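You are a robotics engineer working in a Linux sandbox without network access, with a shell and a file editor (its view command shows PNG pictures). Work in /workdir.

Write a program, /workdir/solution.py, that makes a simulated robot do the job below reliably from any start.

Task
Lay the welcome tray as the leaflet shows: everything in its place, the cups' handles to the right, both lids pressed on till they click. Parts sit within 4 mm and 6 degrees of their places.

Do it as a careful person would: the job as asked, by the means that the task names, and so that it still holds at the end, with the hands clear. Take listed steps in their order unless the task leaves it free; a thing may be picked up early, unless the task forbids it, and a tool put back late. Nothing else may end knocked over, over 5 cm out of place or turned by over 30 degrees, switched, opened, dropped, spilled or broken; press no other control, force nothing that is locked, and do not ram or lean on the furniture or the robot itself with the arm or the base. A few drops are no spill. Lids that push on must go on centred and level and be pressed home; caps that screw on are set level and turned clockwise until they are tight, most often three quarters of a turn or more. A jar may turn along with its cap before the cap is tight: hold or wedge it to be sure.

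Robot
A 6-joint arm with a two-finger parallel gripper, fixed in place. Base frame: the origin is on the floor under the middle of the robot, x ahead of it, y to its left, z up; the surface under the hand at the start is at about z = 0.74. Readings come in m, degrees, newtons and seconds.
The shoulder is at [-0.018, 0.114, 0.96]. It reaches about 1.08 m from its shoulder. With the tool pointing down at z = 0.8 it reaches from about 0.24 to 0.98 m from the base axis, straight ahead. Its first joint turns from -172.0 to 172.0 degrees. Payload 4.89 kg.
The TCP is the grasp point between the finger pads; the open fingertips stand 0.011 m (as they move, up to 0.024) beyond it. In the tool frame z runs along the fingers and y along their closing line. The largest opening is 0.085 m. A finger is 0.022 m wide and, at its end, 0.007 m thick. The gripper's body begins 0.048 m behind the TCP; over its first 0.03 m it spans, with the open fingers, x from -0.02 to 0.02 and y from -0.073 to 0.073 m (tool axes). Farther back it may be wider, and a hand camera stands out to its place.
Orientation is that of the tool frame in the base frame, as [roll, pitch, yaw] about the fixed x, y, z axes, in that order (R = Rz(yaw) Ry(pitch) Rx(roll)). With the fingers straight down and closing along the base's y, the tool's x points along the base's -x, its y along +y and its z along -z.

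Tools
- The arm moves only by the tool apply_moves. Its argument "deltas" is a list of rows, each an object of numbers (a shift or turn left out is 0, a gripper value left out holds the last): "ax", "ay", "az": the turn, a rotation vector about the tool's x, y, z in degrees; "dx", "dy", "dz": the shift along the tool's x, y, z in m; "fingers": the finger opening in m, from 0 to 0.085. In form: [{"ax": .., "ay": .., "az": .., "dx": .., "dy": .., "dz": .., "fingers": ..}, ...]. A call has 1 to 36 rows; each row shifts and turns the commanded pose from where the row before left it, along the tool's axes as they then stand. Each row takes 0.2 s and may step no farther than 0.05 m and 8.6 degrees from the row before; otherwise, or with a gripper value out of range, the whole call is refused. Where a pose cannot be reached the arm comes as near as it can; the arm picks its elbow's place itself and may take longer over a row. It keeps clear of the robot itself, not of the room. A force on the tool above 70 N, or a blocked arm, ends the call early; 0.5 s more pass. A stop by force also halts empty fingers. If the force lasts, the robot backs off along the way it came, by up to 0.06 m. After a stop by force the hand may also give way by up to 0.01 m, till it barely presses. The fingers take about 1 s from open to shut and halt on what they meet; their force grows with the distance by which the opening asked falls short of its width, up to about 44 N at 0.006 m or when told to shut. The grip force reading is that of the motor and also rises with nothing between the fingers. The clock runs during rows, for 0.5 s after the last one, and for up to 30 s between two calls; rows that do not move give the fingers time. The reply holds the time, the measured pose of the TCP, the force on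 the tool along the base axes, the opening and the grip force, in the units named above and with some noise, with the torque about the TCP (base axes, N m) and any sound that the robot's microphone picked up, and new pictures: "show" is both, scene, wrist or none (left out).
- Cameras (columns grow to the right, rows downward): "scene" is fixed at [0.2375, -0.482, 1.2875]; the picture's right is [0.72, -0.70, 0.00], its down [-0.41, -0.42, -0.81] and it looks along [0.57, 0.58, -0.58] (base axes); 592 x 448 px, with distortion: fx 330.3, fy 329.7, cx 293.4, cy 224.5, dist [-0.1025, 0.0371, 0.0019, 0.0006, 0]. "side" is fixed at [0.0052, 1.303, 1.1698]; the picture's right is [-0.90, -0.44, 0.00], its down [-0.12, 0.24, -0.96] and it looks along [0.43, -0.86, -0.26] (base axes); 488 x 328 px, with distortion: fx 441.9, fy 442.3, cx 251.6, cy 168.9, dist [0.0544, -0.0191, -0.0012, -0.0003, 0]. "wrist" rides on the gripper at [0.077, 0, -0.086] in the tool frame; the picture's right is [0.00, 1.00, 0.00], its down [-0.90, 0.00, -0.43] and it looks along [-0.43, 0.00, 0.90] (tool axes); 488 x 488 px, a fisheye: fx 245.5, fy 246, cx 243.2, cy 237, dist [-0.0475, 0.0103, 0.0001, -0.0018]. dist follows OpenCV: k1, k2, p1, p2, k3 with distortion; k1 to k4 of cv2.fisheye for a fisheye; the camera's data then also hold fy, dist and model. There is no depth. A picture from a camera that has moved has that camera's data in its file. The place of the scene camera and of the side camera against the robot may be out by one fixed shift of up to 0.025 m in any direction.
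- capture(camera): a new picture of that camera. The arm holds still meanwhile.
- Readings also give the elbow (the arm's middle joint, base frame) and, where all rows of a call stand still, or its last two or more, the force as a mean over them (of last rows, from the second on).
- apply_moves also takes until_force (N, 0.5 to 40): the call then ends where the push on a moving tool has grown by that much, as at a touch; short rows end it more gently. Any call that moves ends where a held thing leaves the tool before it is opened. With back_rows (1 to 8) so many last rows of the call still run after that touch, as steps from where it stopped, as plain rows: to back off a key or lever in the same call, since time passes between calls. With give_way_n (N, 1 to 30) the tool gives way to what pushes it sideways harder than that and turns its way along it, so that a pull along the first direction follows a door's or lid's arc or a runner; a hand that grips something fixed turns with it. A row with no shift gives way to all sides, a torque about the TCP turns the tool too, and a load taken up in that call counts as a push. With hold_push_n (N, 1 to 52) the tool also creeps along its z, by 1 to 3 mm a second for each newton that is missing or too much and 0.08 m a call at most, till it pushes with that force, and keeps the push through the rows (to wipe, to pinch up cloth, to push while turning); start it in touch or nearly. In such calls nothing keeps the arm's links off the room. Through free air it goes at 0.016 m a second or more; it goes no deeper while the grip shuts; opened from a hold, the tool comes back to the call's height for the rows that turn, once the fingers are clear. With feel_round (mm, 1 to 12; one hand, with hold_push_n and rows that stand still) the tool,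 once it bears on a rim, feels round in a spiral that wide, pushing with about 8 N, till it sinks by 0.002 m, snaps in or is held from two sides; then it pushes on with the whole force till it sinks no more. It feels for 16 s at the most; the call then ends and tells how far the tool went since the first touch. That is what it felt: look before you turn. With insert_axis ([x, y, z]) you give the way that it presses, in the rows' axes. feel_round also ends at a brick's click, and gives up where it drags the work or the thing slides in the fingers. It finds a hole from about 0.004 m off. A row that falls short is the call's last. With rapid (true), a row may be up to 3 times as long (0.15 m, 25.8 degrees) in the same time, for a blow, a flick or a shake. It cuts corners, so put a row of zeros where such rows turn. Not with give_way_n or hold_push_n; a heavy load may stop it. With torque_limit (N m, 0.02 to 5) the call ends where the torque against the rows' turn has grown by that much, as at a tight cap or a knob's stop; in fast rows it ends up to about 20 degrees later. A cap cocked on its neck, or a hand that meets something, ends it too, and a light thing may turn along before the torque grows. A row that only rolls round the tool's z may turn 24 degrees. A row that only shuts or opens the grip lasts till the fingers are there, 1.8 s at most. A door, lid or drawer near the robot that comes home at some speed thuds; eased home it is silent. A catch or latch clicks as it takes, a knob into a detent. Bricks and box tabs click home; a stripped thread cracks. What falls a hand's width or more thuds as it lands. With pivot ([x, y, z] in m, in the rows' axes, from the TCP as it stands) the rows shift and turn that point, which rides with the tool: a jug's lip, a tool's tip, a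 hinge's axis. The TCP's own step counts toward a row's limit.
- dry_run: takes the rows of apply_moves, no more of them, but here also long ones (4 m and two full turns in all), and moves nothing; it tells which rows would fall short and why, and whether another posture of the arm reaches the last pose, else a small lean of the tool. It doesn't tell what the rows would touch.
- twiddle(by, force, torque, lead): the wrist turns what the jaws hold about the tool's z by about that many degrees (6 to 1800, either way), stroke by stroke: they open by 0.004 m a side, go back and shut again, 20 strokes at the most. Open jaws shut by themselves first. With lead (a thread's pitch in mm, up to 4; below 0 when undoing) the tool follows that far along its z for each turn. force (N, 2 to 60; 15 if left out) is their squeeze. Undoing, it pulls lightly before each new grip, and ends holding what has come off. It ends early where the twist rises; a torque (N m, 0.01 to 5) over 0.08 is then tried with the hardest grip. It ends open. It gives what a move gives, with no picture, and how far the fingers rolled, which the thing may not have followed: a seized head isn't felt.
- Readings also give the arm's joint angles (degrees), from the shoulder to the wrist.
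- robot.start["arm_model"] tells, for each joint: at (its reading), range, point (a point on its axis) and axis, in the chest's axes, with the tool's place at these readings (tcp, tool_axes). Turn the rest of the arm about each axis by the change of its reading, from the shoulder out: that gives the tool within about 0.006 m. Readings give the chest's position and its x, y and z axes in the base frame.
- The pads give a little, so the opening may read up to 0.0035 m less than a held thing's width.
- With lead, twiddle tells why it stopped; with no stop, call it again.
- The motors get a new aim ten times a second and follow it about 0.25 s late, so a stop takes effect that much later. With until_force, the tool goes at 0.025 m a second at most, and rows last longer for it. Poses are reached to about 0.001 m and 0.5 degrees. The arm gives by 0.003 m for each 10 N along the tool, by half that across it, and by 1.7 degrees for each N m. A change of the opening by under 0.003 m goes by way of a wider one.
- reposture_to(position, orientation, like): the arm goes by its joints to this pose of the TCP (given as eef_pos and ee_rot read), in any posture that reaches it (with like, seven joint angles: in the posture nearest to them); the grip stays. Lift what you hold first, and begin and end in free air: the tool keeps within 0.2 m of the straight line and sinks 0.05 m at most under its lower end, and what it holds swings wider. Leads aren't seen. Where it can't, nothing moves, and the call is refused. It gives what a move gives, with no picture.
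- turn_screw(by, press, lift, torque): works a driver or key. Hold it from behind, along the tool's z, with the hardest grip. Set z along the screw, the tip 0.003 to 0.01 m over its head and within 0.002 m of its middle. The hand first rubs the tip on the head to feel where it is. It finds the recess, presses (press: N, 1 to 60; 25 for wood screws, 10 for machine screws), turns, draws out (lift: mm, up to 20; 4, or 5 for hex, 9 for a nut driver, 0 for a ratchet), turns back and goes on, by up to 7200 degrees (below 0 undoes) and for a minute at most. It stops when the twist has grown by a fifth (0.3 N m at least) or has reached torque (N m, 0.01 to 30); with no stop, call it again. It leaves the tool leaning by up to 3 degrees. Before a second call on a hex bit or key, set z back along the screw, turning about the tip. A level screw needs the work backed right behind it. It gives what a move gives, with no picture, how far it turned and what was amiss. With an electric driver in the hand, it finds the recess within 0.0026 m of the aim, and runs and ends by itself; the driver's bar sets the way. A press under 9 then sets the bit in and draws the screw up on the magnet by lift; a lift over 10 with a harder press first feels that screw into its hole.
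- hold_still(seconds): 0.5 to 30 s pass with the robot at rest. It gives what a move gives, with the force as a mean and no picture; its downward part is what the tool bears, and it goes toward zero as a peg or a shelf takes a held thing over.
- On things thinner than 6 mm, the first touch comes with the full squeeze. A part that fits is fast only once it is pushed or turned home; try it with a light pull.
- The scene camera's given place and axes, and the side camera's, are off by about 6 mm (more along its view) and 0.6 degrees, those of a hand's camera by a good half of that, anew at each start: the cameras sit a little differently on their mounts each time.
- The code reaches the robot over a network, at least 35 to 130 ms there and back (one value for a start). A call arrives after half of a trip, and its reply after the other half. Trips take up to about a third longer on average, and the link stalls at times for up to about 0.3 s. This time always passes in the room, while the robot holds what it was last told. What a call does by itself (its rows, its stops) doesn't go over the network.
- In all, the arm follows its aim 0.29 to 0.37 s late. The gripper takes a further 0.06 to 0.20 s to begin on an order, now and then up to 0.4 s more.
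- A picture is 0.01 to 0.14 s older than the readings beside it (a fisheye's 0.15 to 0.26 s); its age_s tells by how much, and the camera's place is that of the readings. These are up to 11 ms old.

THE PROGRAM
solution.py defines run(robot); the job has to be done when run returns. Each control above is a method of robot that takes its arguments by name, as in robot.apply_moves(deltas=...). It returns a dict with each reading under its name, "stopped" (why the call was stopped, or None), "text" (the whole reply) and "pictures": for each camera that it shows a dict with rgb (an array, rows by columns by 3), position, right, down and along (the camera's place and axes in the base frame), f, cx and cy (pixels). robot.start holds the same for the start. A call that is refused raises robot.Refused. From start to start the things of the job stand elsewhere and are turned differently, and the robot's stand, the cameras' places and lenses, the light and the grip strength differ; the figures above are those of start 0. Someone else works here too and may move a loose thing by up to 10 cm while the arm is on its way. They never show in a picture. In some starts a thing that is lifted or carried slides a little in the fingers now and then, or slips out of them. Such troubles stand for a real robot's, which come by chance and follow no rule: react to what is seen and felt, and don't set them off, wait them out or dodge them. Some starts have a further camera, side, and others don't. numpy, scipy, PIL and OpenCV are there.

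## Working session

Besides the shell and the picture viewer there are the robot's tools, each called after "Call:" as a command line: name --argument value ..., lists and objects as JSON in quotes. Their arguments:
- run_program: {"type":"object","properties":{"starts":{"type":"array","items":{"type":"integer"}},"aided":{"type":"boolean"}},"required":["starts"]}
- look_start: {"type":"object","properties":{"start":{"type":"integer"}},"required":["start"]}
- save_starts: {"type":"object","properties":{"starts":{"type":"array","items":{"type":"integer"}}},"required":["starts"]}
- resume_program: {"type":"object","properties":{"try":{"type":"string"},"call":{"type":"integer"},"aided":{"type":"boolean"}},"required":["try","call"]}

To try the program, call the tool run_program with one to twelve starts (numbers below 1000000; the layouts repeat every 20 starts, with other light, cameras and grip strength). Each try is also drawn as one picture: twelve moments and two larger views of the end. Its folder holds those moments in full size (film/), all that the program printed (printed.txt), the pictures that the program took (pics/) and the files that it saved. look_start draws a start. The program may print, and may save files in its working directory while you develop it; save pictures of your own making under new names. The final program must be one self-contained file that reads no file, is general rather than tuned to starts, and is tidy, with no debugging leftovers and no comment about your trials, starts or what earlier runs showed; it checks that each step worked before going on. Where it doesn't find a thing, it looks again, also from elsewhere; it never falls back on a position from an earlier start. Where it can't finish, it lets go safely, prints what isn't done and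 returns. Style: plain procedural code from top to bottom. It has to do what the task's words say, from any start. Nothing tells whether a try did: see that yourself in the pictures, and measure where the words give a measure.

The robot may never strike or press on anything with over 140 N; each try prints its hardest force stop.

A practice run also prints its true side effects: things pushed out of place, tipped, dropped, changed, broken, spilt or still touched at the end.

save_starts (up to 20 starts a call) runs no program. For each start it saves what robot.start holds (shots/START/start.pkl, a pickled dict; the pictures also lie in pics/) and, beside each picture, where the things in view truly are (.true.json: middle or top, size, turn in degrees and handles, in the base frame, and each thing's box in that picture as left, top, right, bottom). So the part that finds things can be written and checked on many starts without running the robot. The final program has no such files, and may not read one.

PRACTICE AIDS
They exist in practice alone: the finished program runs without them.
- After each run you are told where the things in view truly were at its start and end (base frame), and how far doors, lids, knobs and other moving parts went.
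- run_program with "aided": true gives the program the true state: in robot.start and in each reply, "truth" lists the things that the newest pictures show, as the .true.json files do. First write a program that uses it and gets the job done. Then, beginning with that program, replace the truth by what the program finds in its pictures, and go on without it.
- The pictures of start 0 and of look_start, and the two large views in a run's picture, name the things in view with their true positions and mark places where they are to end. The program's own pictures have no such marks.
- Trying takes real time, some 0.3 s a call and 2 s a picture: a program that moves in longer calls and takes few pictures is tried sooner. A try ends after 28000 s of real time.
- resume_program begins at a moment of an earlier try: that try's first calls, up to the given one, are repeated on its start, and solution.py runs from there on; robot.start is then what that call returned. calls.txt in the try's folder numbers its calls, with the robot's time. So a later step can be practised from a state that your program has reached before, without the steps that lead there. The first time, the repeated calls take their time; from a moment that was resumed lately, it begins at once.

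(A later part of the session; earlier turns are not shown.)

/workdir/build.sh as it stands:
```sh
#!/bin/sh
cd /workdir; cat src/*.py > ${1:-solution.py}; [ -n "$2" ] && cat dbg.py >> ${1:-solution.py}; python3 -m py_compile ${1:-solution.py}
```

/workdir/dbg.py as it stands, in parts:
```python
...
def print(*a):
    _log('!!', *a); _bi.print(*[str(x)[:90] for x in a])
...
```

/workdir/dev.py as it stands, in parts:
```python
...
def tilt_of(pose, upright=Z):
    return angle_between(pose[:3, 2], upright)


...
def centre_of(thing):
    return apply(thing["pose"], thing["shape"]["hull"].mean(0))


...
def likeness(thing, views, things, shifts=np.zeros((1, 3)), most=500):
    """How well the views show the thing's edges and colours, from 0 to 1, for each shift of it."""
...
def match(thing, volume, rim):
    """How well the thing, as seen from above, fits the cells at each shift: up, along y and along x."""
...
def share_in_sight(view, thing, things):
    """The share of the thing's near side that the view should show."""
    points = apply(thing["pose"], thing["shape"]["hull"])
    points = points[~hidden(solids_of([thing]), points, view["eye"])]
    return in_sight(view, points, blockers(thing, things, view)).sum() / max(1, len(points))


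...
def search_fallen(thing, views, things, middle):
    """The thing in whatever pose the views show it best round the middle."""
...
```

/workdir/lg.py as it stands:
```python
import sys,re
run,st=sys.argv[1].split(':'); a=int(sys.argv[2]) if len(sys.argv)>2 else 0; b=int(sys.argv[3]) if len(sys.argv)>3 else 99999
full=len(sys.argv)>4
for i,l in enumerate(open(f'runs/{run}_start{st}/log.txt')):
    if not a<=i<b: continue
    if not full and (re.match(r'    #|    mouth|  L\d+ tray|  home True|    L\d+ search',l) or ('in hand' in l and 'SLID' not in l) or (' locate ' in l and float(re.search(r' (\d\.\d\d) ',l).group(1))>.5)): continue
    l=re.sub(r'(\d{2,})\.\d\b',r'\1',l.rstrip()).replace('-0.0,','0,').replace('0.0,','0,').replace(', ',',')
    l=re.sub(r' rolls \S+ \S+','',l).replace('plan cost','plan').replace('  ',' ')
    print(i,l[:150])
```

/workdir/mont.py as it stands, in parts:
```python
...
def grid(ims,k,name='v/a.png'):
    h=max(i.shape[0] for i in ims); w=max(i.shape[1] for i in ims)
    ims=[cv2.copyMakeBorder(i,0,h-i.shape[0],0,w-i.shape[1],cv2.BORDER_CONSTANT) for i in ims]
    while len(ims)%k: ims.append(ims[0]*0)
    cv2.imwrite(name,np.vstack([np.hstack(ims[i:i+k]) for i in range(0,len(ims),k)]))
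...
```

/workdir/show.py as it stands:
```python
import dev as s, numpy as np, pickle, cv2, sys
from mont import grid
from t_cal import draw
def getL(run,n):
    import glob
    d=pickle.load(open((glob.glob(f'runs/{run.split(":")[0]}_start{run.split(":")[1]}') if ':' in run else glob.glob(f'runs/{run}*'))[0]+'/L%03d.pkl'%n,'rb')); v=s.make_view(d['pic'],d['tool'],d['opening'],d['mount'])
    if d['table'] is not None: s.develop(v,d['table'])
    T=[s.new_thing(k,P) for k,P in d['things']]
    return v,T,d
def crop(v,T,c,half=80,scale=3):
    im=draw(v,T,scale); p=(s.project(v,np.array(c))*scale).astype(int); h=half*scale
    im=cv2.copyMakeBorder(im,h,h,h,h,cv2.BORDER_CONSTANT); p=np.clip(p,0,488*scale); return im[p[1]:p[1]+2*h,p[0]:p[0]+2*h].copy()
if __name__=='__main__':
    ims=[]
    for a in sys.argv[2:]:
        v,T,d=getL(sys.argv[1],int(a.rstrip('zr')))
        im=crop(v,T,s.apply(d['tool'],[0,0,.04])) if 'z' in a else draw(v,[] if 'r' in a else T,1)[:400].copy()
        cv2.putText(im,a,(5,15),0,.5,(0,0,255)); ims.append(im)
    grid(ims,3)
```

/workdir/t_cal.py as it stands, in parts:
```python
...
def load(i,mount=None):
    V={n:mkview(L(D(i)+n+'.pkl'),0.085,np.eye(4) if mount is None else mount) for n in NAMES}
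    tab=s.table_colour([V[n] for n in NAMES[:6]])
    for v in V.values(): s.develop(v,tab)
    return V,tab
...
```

```bash
cd /workdir && export OMP_NUM_THREADS=1 OPENBLAS_NUM_THREADS=1; ./build.sh dev.py; cat > t37.py <<'E'
from show import *
def sc(run,n,k=4):
    V=[getL(run,i) for i in range(n-k+1,n+1)]; return [v[0] for v in V],V[-1][1],V[-1][2]
if __name__=='__main__':
    V,T,d=sc('019:1',231)
    for i,t in enumerate(T):
        if t['kind']=='cup': print(i,(s.centre_of(t)*1e3).round(),s.tilt_of(t['pose']))
    cups=[t for t in T if t['kind']=='cup']; th=max(cups,key=lambda t:t['pose'][2,3]); O=[t for t in T if t is not th]
    f=s.search_fallen(th,V,O,np.array([.776,-.322])); print(f['likeness'],s.centre_of(f),s.tilt_of(f['pose']),[round(s.share_in_sight(v,f,O),2) for v in V],s.likeness(f,V,O))
    ims=[crop(v,[f]+O,s.centre_of(f),60,3) for v in V[:3]]
    V,T,d=sc('019:0',191); th=[t for t in T if t['kind']=='spoon' and t['pose'][2,3]>.77][0]; O=[t for t in T if t is not th]
    f=s.search_fallen(th,V,O,np.array([.772,-.135])); print(f['likeness'],s.centre_of(f),s.tilt_of(f['pose']),[round(s.share_in_sight(v,f,O),2) for v in V],s.likeness(f,V,O))
    ims+=[crop(v,[f],s.centre_of(f),60,3) for v in V[:3]]
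    grid(ims,3)
E
python3 t37.py
```

```text
5 [ 731. -426.  777.] 2.679895273358361e-10
6 [ 782. -237.  827.] 0.19999734635348523
0.6522004740091094 [ 0.77614228 -0.32215121  0.76706753] 89.6135935676186 [np.float64(1.0), np.float64(1.0), np.float64(1.0), np.float64(1.0)] [0.65220047]
0.7616572500584616 [ 0.78211731 -0.06499445  0.76263111] 129.88882891437424 [np.float64(1.0), np.float64(1.0), np.float64(0.55), np.float64(1.0)] [0.76165725]
```

View /workdir/v/a.png

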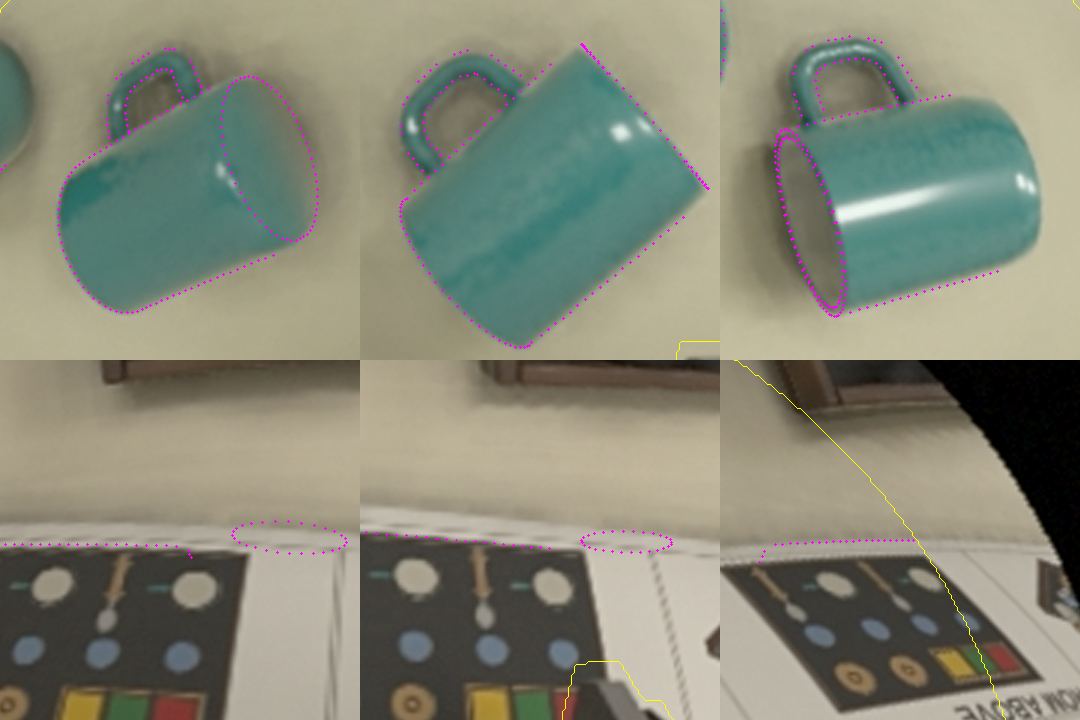

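```bash
cd /workdir && export OMP_NUM_THREADS=1 OPENBLAS_NUM_THREADS=1; cat > t38.py <<'E'
from t37 import *
V,T,d=sc('019:1',227); th=T[6]; O=[t for t in T if t is not th]
f=s.search_fallen(th,V,O,np.array([.782,-.237])); print(f['likeness'],s.centre_of(f))
V,_,d=sc('019:1',231)
f=s.search_fallen(f,V,O,s.centre_of(f)[:2]); print(f['likeness'],s.centre_of(f),s.tilt_of(f['pose']),[round(s.share_in_sight(v,f,O),2) for v in V],s.likeness(f,V,O))
print([(t['kind'],(s.centre_of(t)*1e3).round()) for t in O if np.linalg.norm(s.centre_of(t)-s.centre_of(f))<.15])
E
python3 t38.py; python3 lg.py 019:4 | grep -vE 'inspect True|STEP|DROPPED|plan [0-9]\.[0-9] lean 0' | awk 'NR<75' | cut -c1-125 | uniq -f1
```

```text
0.7233735257835677 [ 0.77635596 -0.32275544  0.765695  ]
0.6975313470689043 [ 0.73764603 -0.42982127  0.7792592 ] 1.195291180520036 [np.float64(0.19), np.float64(0.37), np.float64(0.85), np.float64(0.03)] [0.70407768]
[('cup', array([ 731., -426.,  777.]))]
0 stock #27 tr71 le79 re81 gr74 ye82 cu74 cu78 co81 su85 mi87 mi84 mi83 mi83 ra81 li79 li75 di73 sp76 di0 di0 sp0 sp0 [1.0,1.
6 !! rack: dropped on purpose
9  L18 FOUND True rack tilt 0 [705,447,753] moved [0.6,0.1,-56] truth err [-0.1,0.3,0.0] tilt 0
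17  home False off seat [0.8,-0.1,8.3]
31 !! divider: dropped on purpose
36  L38 FOUND True divider tilt 24 [629,319,794] moved [6.7,-191,-34] truth err [10,-239,23] tilt 0
37  plan 1.8 lean 17>8 tilt 24>0 at [0,-2.1,61] w 0.004 open 0.020 from [639,318,770] 0s
38  L39 locate divider 0.00 [0,0,0.0] [0,0,0.0] at [639,318,770]
39 !! divider: something has been moved
43  L48 FOUND True divider tilt 22 [834,210,763] moved [205,-108,-31] truth err [58,-331,-4.0] tilt 180
44  plan 3.1 lean 3>22 tilt 22>0 at [-17,0,64] w 0.050 open 0.066 from [844,212,738] 0s
46 !! divider: the fingers missed it
50  L58 FOUND True divider tilt 91 [792,164,769] moved [-43,-47,6.6] truth err [16,-377,2.6] tilt 180
51  NO PLAN divider 1s
52  ASIDE divider #203
53  NO PLAN divider 1s
55  ASIDE divider #203
56  NO PLAN divider 1s
61 !! divider: dropped on purpose
65  L69 FOUND True divider tilt 89 [776,541,768] moved [157,-17,-39] truth err [-0.7,-0.7,1.2] tilt 180
66  ASIDE divider #236
67  NO PLAN divider 1s
68  NO PLAN divider 0s
69  ASIDE divider #236
70  NO PLAN divider 1s
71  ASIDE divider #236
72  NO PLAN divider 0s
73  ASIDE green pack #236
82  L76 FOUND True green pack tilt 0 [484,422,776] moved [0.8,1.0,-2.0] truth err [0.5,0.3,0.0] tilt 0
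84  ASIDE divider #263
85  NO PLAN divider 1s
86  NO PLAN divider 0s
87  ASIDE divider #263
88  NO PLAN divider 1s
89  ASIDE divider #263
90  plan 32 lean 44>45 tilt 89>0 at [0,-11,57] w 0.004 open 0.020 from [802,548,767] 0s
97  L83 FOUND True divider tilt 90 [483,558,765] moved [-0.6,-1.7,-3.3] truth err [0.2,-0.2,0.7] tilt 90
99  ASIDE divider #294
100  NO PLAN divider 1s
101  plan 6.7 lean 45>45 tilt 90>0 at [0,11,57] w 0.004 open 0.020 from [456,558,765] 1s
102  L84 locate divider 0.47 [-0.9,0,-11] [0,0.6,0.0] at [444,558,765]
103 !! divider: something has shifted
105  ASIDE divider #301
106  NO PLAN divider 1s
107  plan 6.7 lean 45>45 tilt 90>0 at [0,11,57] w 0.004 open 0.020 from [444,558,765] 1s
113  home False off seat [-0.8,0,15]
117  home False off seat [0.9,0,16]
120  home False off seat [-0.1,0.4,15]
123  home False off seat [-0.5,-0.6,15]
126  home False off seat [-0.7,0.7,15]
129  home False off seat [1.0,-0.7,16]
136  plan 4.0 lean 30>30 tilt 0>0 at [-4.2,0,63] w 0.042 open 0.058 from [805,624,740] 0s
148  ASIDE divider #371
149  NO PLAN divider 1s
162  ASIDE divider #391
163  NO PLAN divider 1s
164  plan 4.3 lean 30>30 tilt 0>0 at [-4.2,0,63] w 0.042 open 0.058 from [894,506,740] 0s
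192 !! sugar canister: dropped on purpose
195  L113 FOUND True sugar canister tilt 0 [711,-134,770] moved [4.2,-7.1,-31] truth err [0.1,0.7,0.0] tilt 0
249 !! milk: the arm fell short
250  plan 0.5 lean 2>0 tilt 2>0 at [-0.2,-0.3,36] w 0.036 open 0.052 from [722,177,796] 0s
257  L137 FOUND True milk tilt 0 [484,381,758] moved [0.7,-0.4,-2.0] truth err [0.4,0.1,0.0] tilt 0
298 !! cup: dropped on purpose
304  L168 FOUND True cup tilt 2 [912,-264,779] moved [62,-98,-42] truth err [21,6.8,2.7] tilt 0
305  NO PLAN cup 3s
306  ASIDE cup #714
307  NO PLAN cup 3s
308  ASIDE cup #714
309  NO PLAN cup 3s
312  ASIDE cup #714
313  NO PLAN cup 3s
314  ASIDE cup #714
315  NO PLAN cup 3s
```

```bash
cd /workdir && cat > ds19.py <<'E'
import re,pickle,numpy as np,glob
def searches(run='019'):
    out=[]
    for f in sorted(glob.glob(f'runs/{run}_start*/log.txt')):
        st=f.split('start')[1].split('/')[0]
        for i,l in enumerate(open(f)):
            m=re.match(r'    L(\d+) search (.*) (\d) (\[.*?\]) (-?\d\.\d\d) tilt (\d+) (\[.*\]) (\d+)s',l)
            if not m: continue
            n,kind,k,mid,like,tilt,c,dt=m.groups(); n=int(n);k=int(k);c=np.array(eval(c))/1e3; mid=np.array(eval(mid))/1e3
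            tr=[]
            for j in range(n-k+1,n+1):
                tr+=[x for x in pickle.load(open(f'runs/{run}_start{st}/L{j:03d}.pkl','rb'))['truth'] or [] if kind.split()[0] in x['name'] and 'centre' in x]
            d=min([np.linalg.norm(x['centre']-c) for x in tr],default=9)
            out.append(dict(run=f'{run}:{st}',line=i,n=n,k=k,kind=kind,mid=mid,like=float(like),tilt=int(tilt),c=c,d=d,tr=tr))
    return out
if __name__=='__main__':
    S=searches(); pickle.dump(S,open('v/s19.pkl','wb'))
    for kind in sorted({x['kind'].split()[-1] for x in S}):
        A=[x for x in S if x['kind'].endswith(kind)]
        t=sorted(x['like'] for x in A if x['d']<.02); f=sorted(((x['like'],x['run'][4:],x['n']) for x in A if x['d']>=.02),reverse=True)
        print(kind,len(t),'true low',t[:6],'med',np.median(t) if t else 0,'| other',len(f),' '.join('%.2f@%s:%d'%x for x in f[:16]))
E
python3 ds19.py
```

```text
canister 12 true low [0.74, 0.74, 0.75, 0.77, 0.77, 0.77] med 0.775 | other 0 
cup 14 true low [0.47, 0.52, 0.56, 0.67, 0.67, 0.67] med 0.695 | other 0 
divider 67 true low [0.61, 0.7, 0.7, 0.72, 0.72, 0.74] med 0.84 | other 75 0.84@6:483 0.82@6:540 0.75@6:196 0.74@6:431 0.73@6:212 0.72@6:425 0.72@6:312 0.72@6:263 0.72@6:216 0.71@6:533 0.71@6:235 0.70@6:269 0.70@6:128 0.70@6:120 0.70@4:58 0.69@6:548
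lid 0 true low [] med 0 | other 9 0.84@2:190 0.84@1:334 0.83@6:184 0.83@2:201 0.82@3:119 0.82@0:91 0.81@1:168 0.81@0:80 0.80@6:203
milk 7 true low [0.8, 0.87, 0.88, 0.89, 0.89, 0.91] med 0.89 | other 5 0.92@3:171 0.85@6:320 0.81@6:301 0.80@3:164 0.79@6:254
pack 41 true low [0.81, 0.83, 0.83, 0.84, 0.85, 0.85] med 0.86 | other 2 0.87@3:71 0.87@3:64
rack 2 true low [0.82, 0.87] med 0.845 | other 0 
spoon 17 true low [0.59, 0.71, 0.78, 0.78, 0.8, 0.8] med 0.81 | other 4 0.79@6:406 0.77@0:191 0.75@0:197 0.70@0:187
```

```bash
cd /workdir && export OMP_NUM_THREADS=1 OPENBLAS_NUM_THREADS=1; cat > t39.py <<'E'
from t37 import *
import multiprocessing as mp,os,time
S=pickle.load(open('v/s19.pkl','rb'))
def get(key): st,n=key.split(':'); return next(x for x in S if x['run']=='019:'+st and x['n']==int(n))
def setup(x):
    V,T,d=sc(x['run'],x['n'],x['k']); same=[t for t in T if t['kind']==x['kind']]
    def bad(t):
        c=s.centre_of(t); near=min([np.linalg.norm(np.array(y['centre'])-c) for y in x['tr']],default=9)
        return s.likeness(t,V,T)[0] if any(s.share_in_sight(v,t,T)>.5 for v in V) else .5
    th=min(same,key=bad); th['home']=th['pose']; return V,th,[t for t in T if t is not th]
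def work(key):
    x=get(key); V,th,O=setup(x); f=s.search_fallen(th,V,O,x['mid']); return f['likeness'],f['pose']
if __name__=='__main__':
    keys=sys.argv[1:]; R=mp.Pool(2).map(work,keys,1); ims=[]
    C=pickle.load(open('v/c39.pkl','rb')) if os.path.exists('v/c39.pkl') else {}
    for key,(like,P) in zip(keys,R):
        x=get(key); V,th,O=setup(x); f=dict(th,pose=P); C[key]=P; c=s.centre_of(f)
        d=min([np.linalg.norm(y['centre']-c) for y in x['tr']],default=9)
        print(key,x['kind'],'was %.2f now %.2f tilt %.0f'%(x['like'],like,s.tilt_of(P)),(c*1e3).round(),'truth %.0f mm'%(d*1e3),[round(float(s.share_in_sight(v,f,O)),1) for v in V])
        for v in sorted(V,key=lambda v:-s.share_in_sight(v,f,O))[:2]:
            im=crop(v,[f],c,45,3); cv2.putText(im,key,(5,15),0,.5,(0,0,255)); ims.append(im)
    pickle.dump(C,open('v/c39.pkl','wb')); grid(ims,6)
E
python3 t39.py 6:483 6:196 6:431 6:212 6:425 6:312 6:128 4:58 4:38 4:48 6:99 6:406
```

```text
6:483 divider was 0.84 now 0.85 tilt 23 [456. 218. 799.] truth 219 mm [0.0, 1.0, 0.2, 0.0]
6:196 divider was 0.75 now 0.75 tilt 57 [453. 298. 798.] truth 221 mm [0.0, 1.0, 0.4, 0.0]
6:431 divider was 0.74 now 0.75 tilt 21 [457. 251. 799.] truth 214 mm [0.0, 1.0, 0.0, 0.0]
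6:212 divider was 0.73 now 0.72 tilt 9 [596. 332. 777.] truth 104 mm [0.0, 0.6, 0.5, 0.8]
6:425 divider was 0.72 now 0.69 tilt 13 [575. 332. 776.] truth 120 mm [0.1, 0.7, 0.4, 0.8]
6:312 divider was 0.72 now 0.72 tilt 23 [458. 229. 799.] truth 216 mm [0.0, 1.0, 0.0, 0.0]
6:128 divider was 0.70 now 0.67 tilt 96 [535. 335. 795.] truth 156 mm [0.1, 1.0, 0.1, 0.0]
4:58 divider was 0.70 now 0.60 tilt 79 [799. 164. 771.] truth 379 mm [0.5, 0.5, 0.6, 0.7]
4:38 divider was 0.66 now 0.61 tilt 62 [634. 320. 800.] truth 241 mm [0.0, 1.0, 0.2, 0.0]
4:48 divider was 0.69 now 0.62 tilt 90 [808. 272. 768.] truth 272 mm [0.5, 0.5, 0.7, 0.5]
6:99 divider was 0.68 now 0.67 tilt 85 [645. 337. 800.] truth 85 mm [0.2, 0.5, 0.0, 1.0]
6:406 spoon was 0.79 now 0.78 tilt 0 [ 491. -242.  753.] truth 9 mm [0.9, 0.9, 0.9, 0.8]
```

View /workdir/v/a.png

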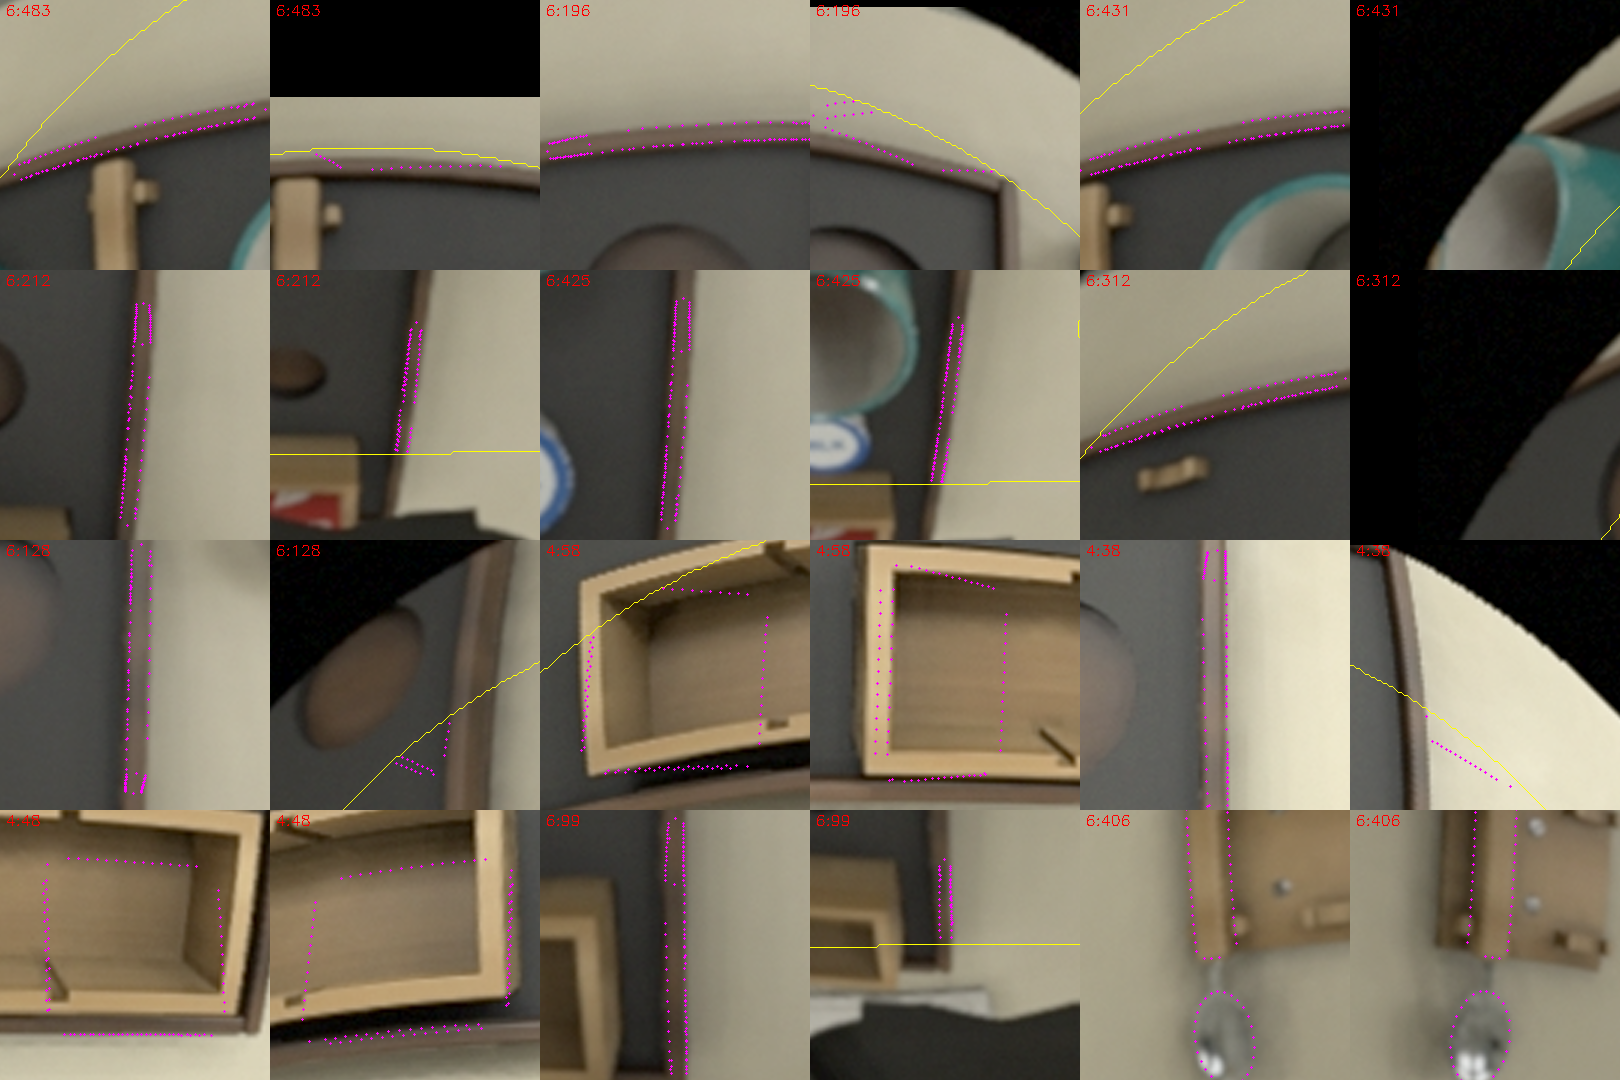

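```bash
cd /workdir && python3 lg.py 019:4 243 250 f; python3 lg.py 019:6 17 196 f | grep -E 'plan|FOUND|!!|op 0.0[3-6].* [0-9]+ \|$|touch$|SLID|locate' | grep -v 'op 0.00[34]' | awk 'NR<48' | cut -c1-128; python3 lg.py 019:6 | grep -B3 'milk: something' | grep -E 'locate|FOUND' | cut -c1-110 | head -12
```

```text
243  L129 locate milk 0.92 [-0.3,0,0.0] [0,0,0.0] at [719,266,748]
244  inspect True [0.2,0,0.0] [0,0,-0.1]
245 STEP milk #550 t1226
246  plan 0.3 lean 0>0 tilt 0>0 at [0,0,35] w 0.037 open 0.053 from [495,174,740] 1s
247  L130 locate milk 0.91 [0.4,0.2,-0.0] [0,0,-0.0] at [495,174,740]
248   #557 t1240 [0.4954,0.1733,0.7761] F [0.3,-0.3,2.5] op 0.0361 15 |
249 !! milk: the arm fell short
18 !! divider: dropped on purpose
21  L22 FOUND True divider tilt 76 [506,470,749] moved [-10,-42,-61] truth err [-0.3,0.6,-2.2] tilt 106
22  plan 7.2 lean 39>37 tilt 76>0 at [-20,0,58] w 0.050 open 0.066 from [516,446,743] 3s
23  L23 locate divider 0.85 [0,0,-0.0] [0,0,0.0] at [516,446,743]
24   #83 t212 [0.4954,0.4939,0.7727] F [-1.0,-0.1,0.6] op 0.0664 0.1 | touch
25   #85 t216 [0.494,0.4973,0.7765] F [0.2,0,2.8] op 0.0499 20 |
27  L25 in hand 0.43>0.53 SLID [2.3,0,-0.9] [-0.1,-3.8,0.3]
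29   #94 t232 [0.6709,0.2417,0.8456] F [0,0.2,0.2] op 0.0499 20 | touch
34   #103 t243 [0.6707,0.2439,0.8454] F [-0.1,0.5,0.4] op 0.0499 20 | touch
37   #107 t248 [0.6701,0.2448,0.8441] F [0.7,-0.1,0.1] op 0.0499 20 | touch
40   #111 t253 [0.6705,0.2404,0.8454] F [-1.2,-0.7,-0.7] op 0.0499 20 | touch
43   #115 t258 [0.6704,0.2436,0.8449] F [-0.4,-0.5,0.4] op 0.0499 20 | touch
46   #119 t263 [0.6709,0.2425,0.8452] F [0.1,-0.3,-0.5] op 0.0499 20 | touch
49   #123 t268 [0.6714,0.245,0.8457] F [0,-0.4,0.6] op 0.0499 19 | touch
52   #127 t273 [0.6704,0.2407,0.8446] F [0.5,-0.8,1.1] op 0.0499 20 | touch
57   #135 t283 [0.6723,0.2419,0.8462] F [-0.6,0.3,-0.4] op 0.0499 20 | touch
60   #139 t288 [0.6703,0.2441,0.8445] F [-1.0,-0.3,0.4] op 0.0499 20 | touch
63   #143 t294 [0.6705,0.2419,0.8448] F [-0.7,0,0.9] op 0.0499 20 | touch
66   #147 t298 [0.6713,0.2428,0.8455] F [-1.1,-0.8,1.2] op 0.0499 20 | touch
69   #151 t303 [0.6727,0.2424,0.8459] F [-0.7,0.1,-0.3] op 0.0499 20 | touch
72   #155 t308 [0.6703,0.2446,0.8442] F [-0.7,-0.7,0.6] op 0.0499 20 | touch
75   #159 t314 [0.6702,0.2404,0.8447] F [-0.3,-0.1,-0.6] op 0.0499 20 | touch
80  L28 in hand 0.31>0.56 SLID [-1.1,0.5,4.5] [0.5,-0.1,-0.6]
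82   #168 t341 [0.67,0.2445,0.8412] F [-0.1,-0.1,1.0] op 0.0499 20 | touch
85   #172 t346 [0.6709,0.247,0.8416] F [-0.4,0,0.7] op 0.0499 21 | touch
88   #176 t351 [0.6704,0.2441,0.8413] F [0,0.5,1.8] op 0.0499 20 | touch
91   #180 t356 [0.6701,0.2458,0.8412] F [0,0.3,0.9] op 0.0499 20 | touch
94   #184 t361 [0.6704,0.2455,0.8413] F [-1.0,-0.3,-0.5] op 0.0499 20 | touch
97   #188 t366 [0.6706,0.2464,0.8407] F [-0.6,0.2,1.5] op 0.0499 20 | touch
100   #192 t371 [0.6708,0.2435,0.8413] F [-0.1,-0.8,0.5] op 0.0499 20 | touch
104 !! divider: it did not go in
106  L29 in hand 0.40>0.75 SLID [0.9,0.7,5.2] [0.5,1.4,-0.1]
108   #202 t404 [0.4967,0.4898,0.7759] F [0.1,0.4,1.1] op 0.0502 20 | touch
112  L34 FOUND True divider tilt 75 [506,470,750] moved [-0.4,0.7,0.4] truth err [0.3,0.9,-1.8] tilt 107
113  plan 7.1 lean 38>37 tilt 75>0 at [-20,0,58] w 0.050 open 0.066 from [515,446,743] 4s
114  L35 locate divider 0.83 [0.1,0,0.3] [-0.1,0,0.0] at [515,446,743]
115   #228 t475 [0.4959,0.4947,0.7725] F [-0.5,0.4,0.2] op 0.0663 0.0 | touch
116   #230 t478 [0.4944,0.4966,0.7762] F [-0.4,-0.1,2.4] op 0.0502 20 |
120   #239 t497 [0.6711,0.2431,0.8141] F [0.6,0.2,0.7] op 0.0502 20 | touch
123  L38 locate divider 0.71 [-0.9,0.6,0.0] [0,0,0.5] at [670,259,752]
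126  plan 0.1 lean 0>0 tilt 0>0 at [0,0,61] w 0.004 open 0.020 from [518,558,744] 0s
127  L39 locate divider 0.65 [0.4,0.4,-0.0] [0,0,-0.8] at [518,559,744]
130 !! divider: dropped on purpose
134  L49 FOUND True divider tilt 91 [454,523,741] moved [-59,-37,-85] truth err [1.1,0.8,-0.8] tilt 90
135  plan 9.8 lean 52>37 tilt 91>180 at [-20,0,-4.8] w 0.050 open 0.059 from [445,498,741] 2s
136  L50 locate divider 0.79 [0,0,-0.8] [-0.5,0,-0.0] at [445,497,741]
137   #296 t627 [0.4447,0.4922,0.7647] F [0.4,-0.4,-0.4] op 0.0591 0.1 | touch
362  L208 locate divider 0.14 [0,0,-0.0] [0,0,0.0] at [451,320,783]
365  L216 FOUND True divider tilt 90 [458,306,789] moved [5.0,9.3,-8.9] truth err [-211,47,10] tilt 180
370  L218 locate divider 0.26 [0,0,0.0] [0,0,0.0] at [461,333,789]
373  L226 FOUND True divider tilt 137 [498,334,802] moved [39,27,13] truth err [-171,75,23] tilt 180
408  L255 locate divider 0.09 [0,0,0.0] [0,0,0.0] at [557,335,820]
411  L263 FOUND True divider tilt 170 [599,331,781] moved [64,-4.3,-24] truth err [-70,72,2.3] tilt 180
418  L265 locate divider 0.00 [0,0,0.0] [0,0,0.0] at [599,326,807]
421  L273 FOUND True divider tilt 157 [622,334,792] moved [23,3.7,11] truth err [-47,75,13] tilt 180
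428  L275 locate divider 0.11 [0,0,0.0] [0,0,0.0] at [633,334,817]
431  L283 FOUND True divider tilt 77 [647,334,796] moved [24,-0.1,3.3] truth err [-22,75,17] tilt 180
438  L285 locate divider 0.29 [0,0,0.0] [0,0,0.0] at [674,334,790]
441  L293 FOUND True divider tilt 33 [450,300,798] moved [-197,-34,2.8] truth err [-219,41,19] tilt 180
```

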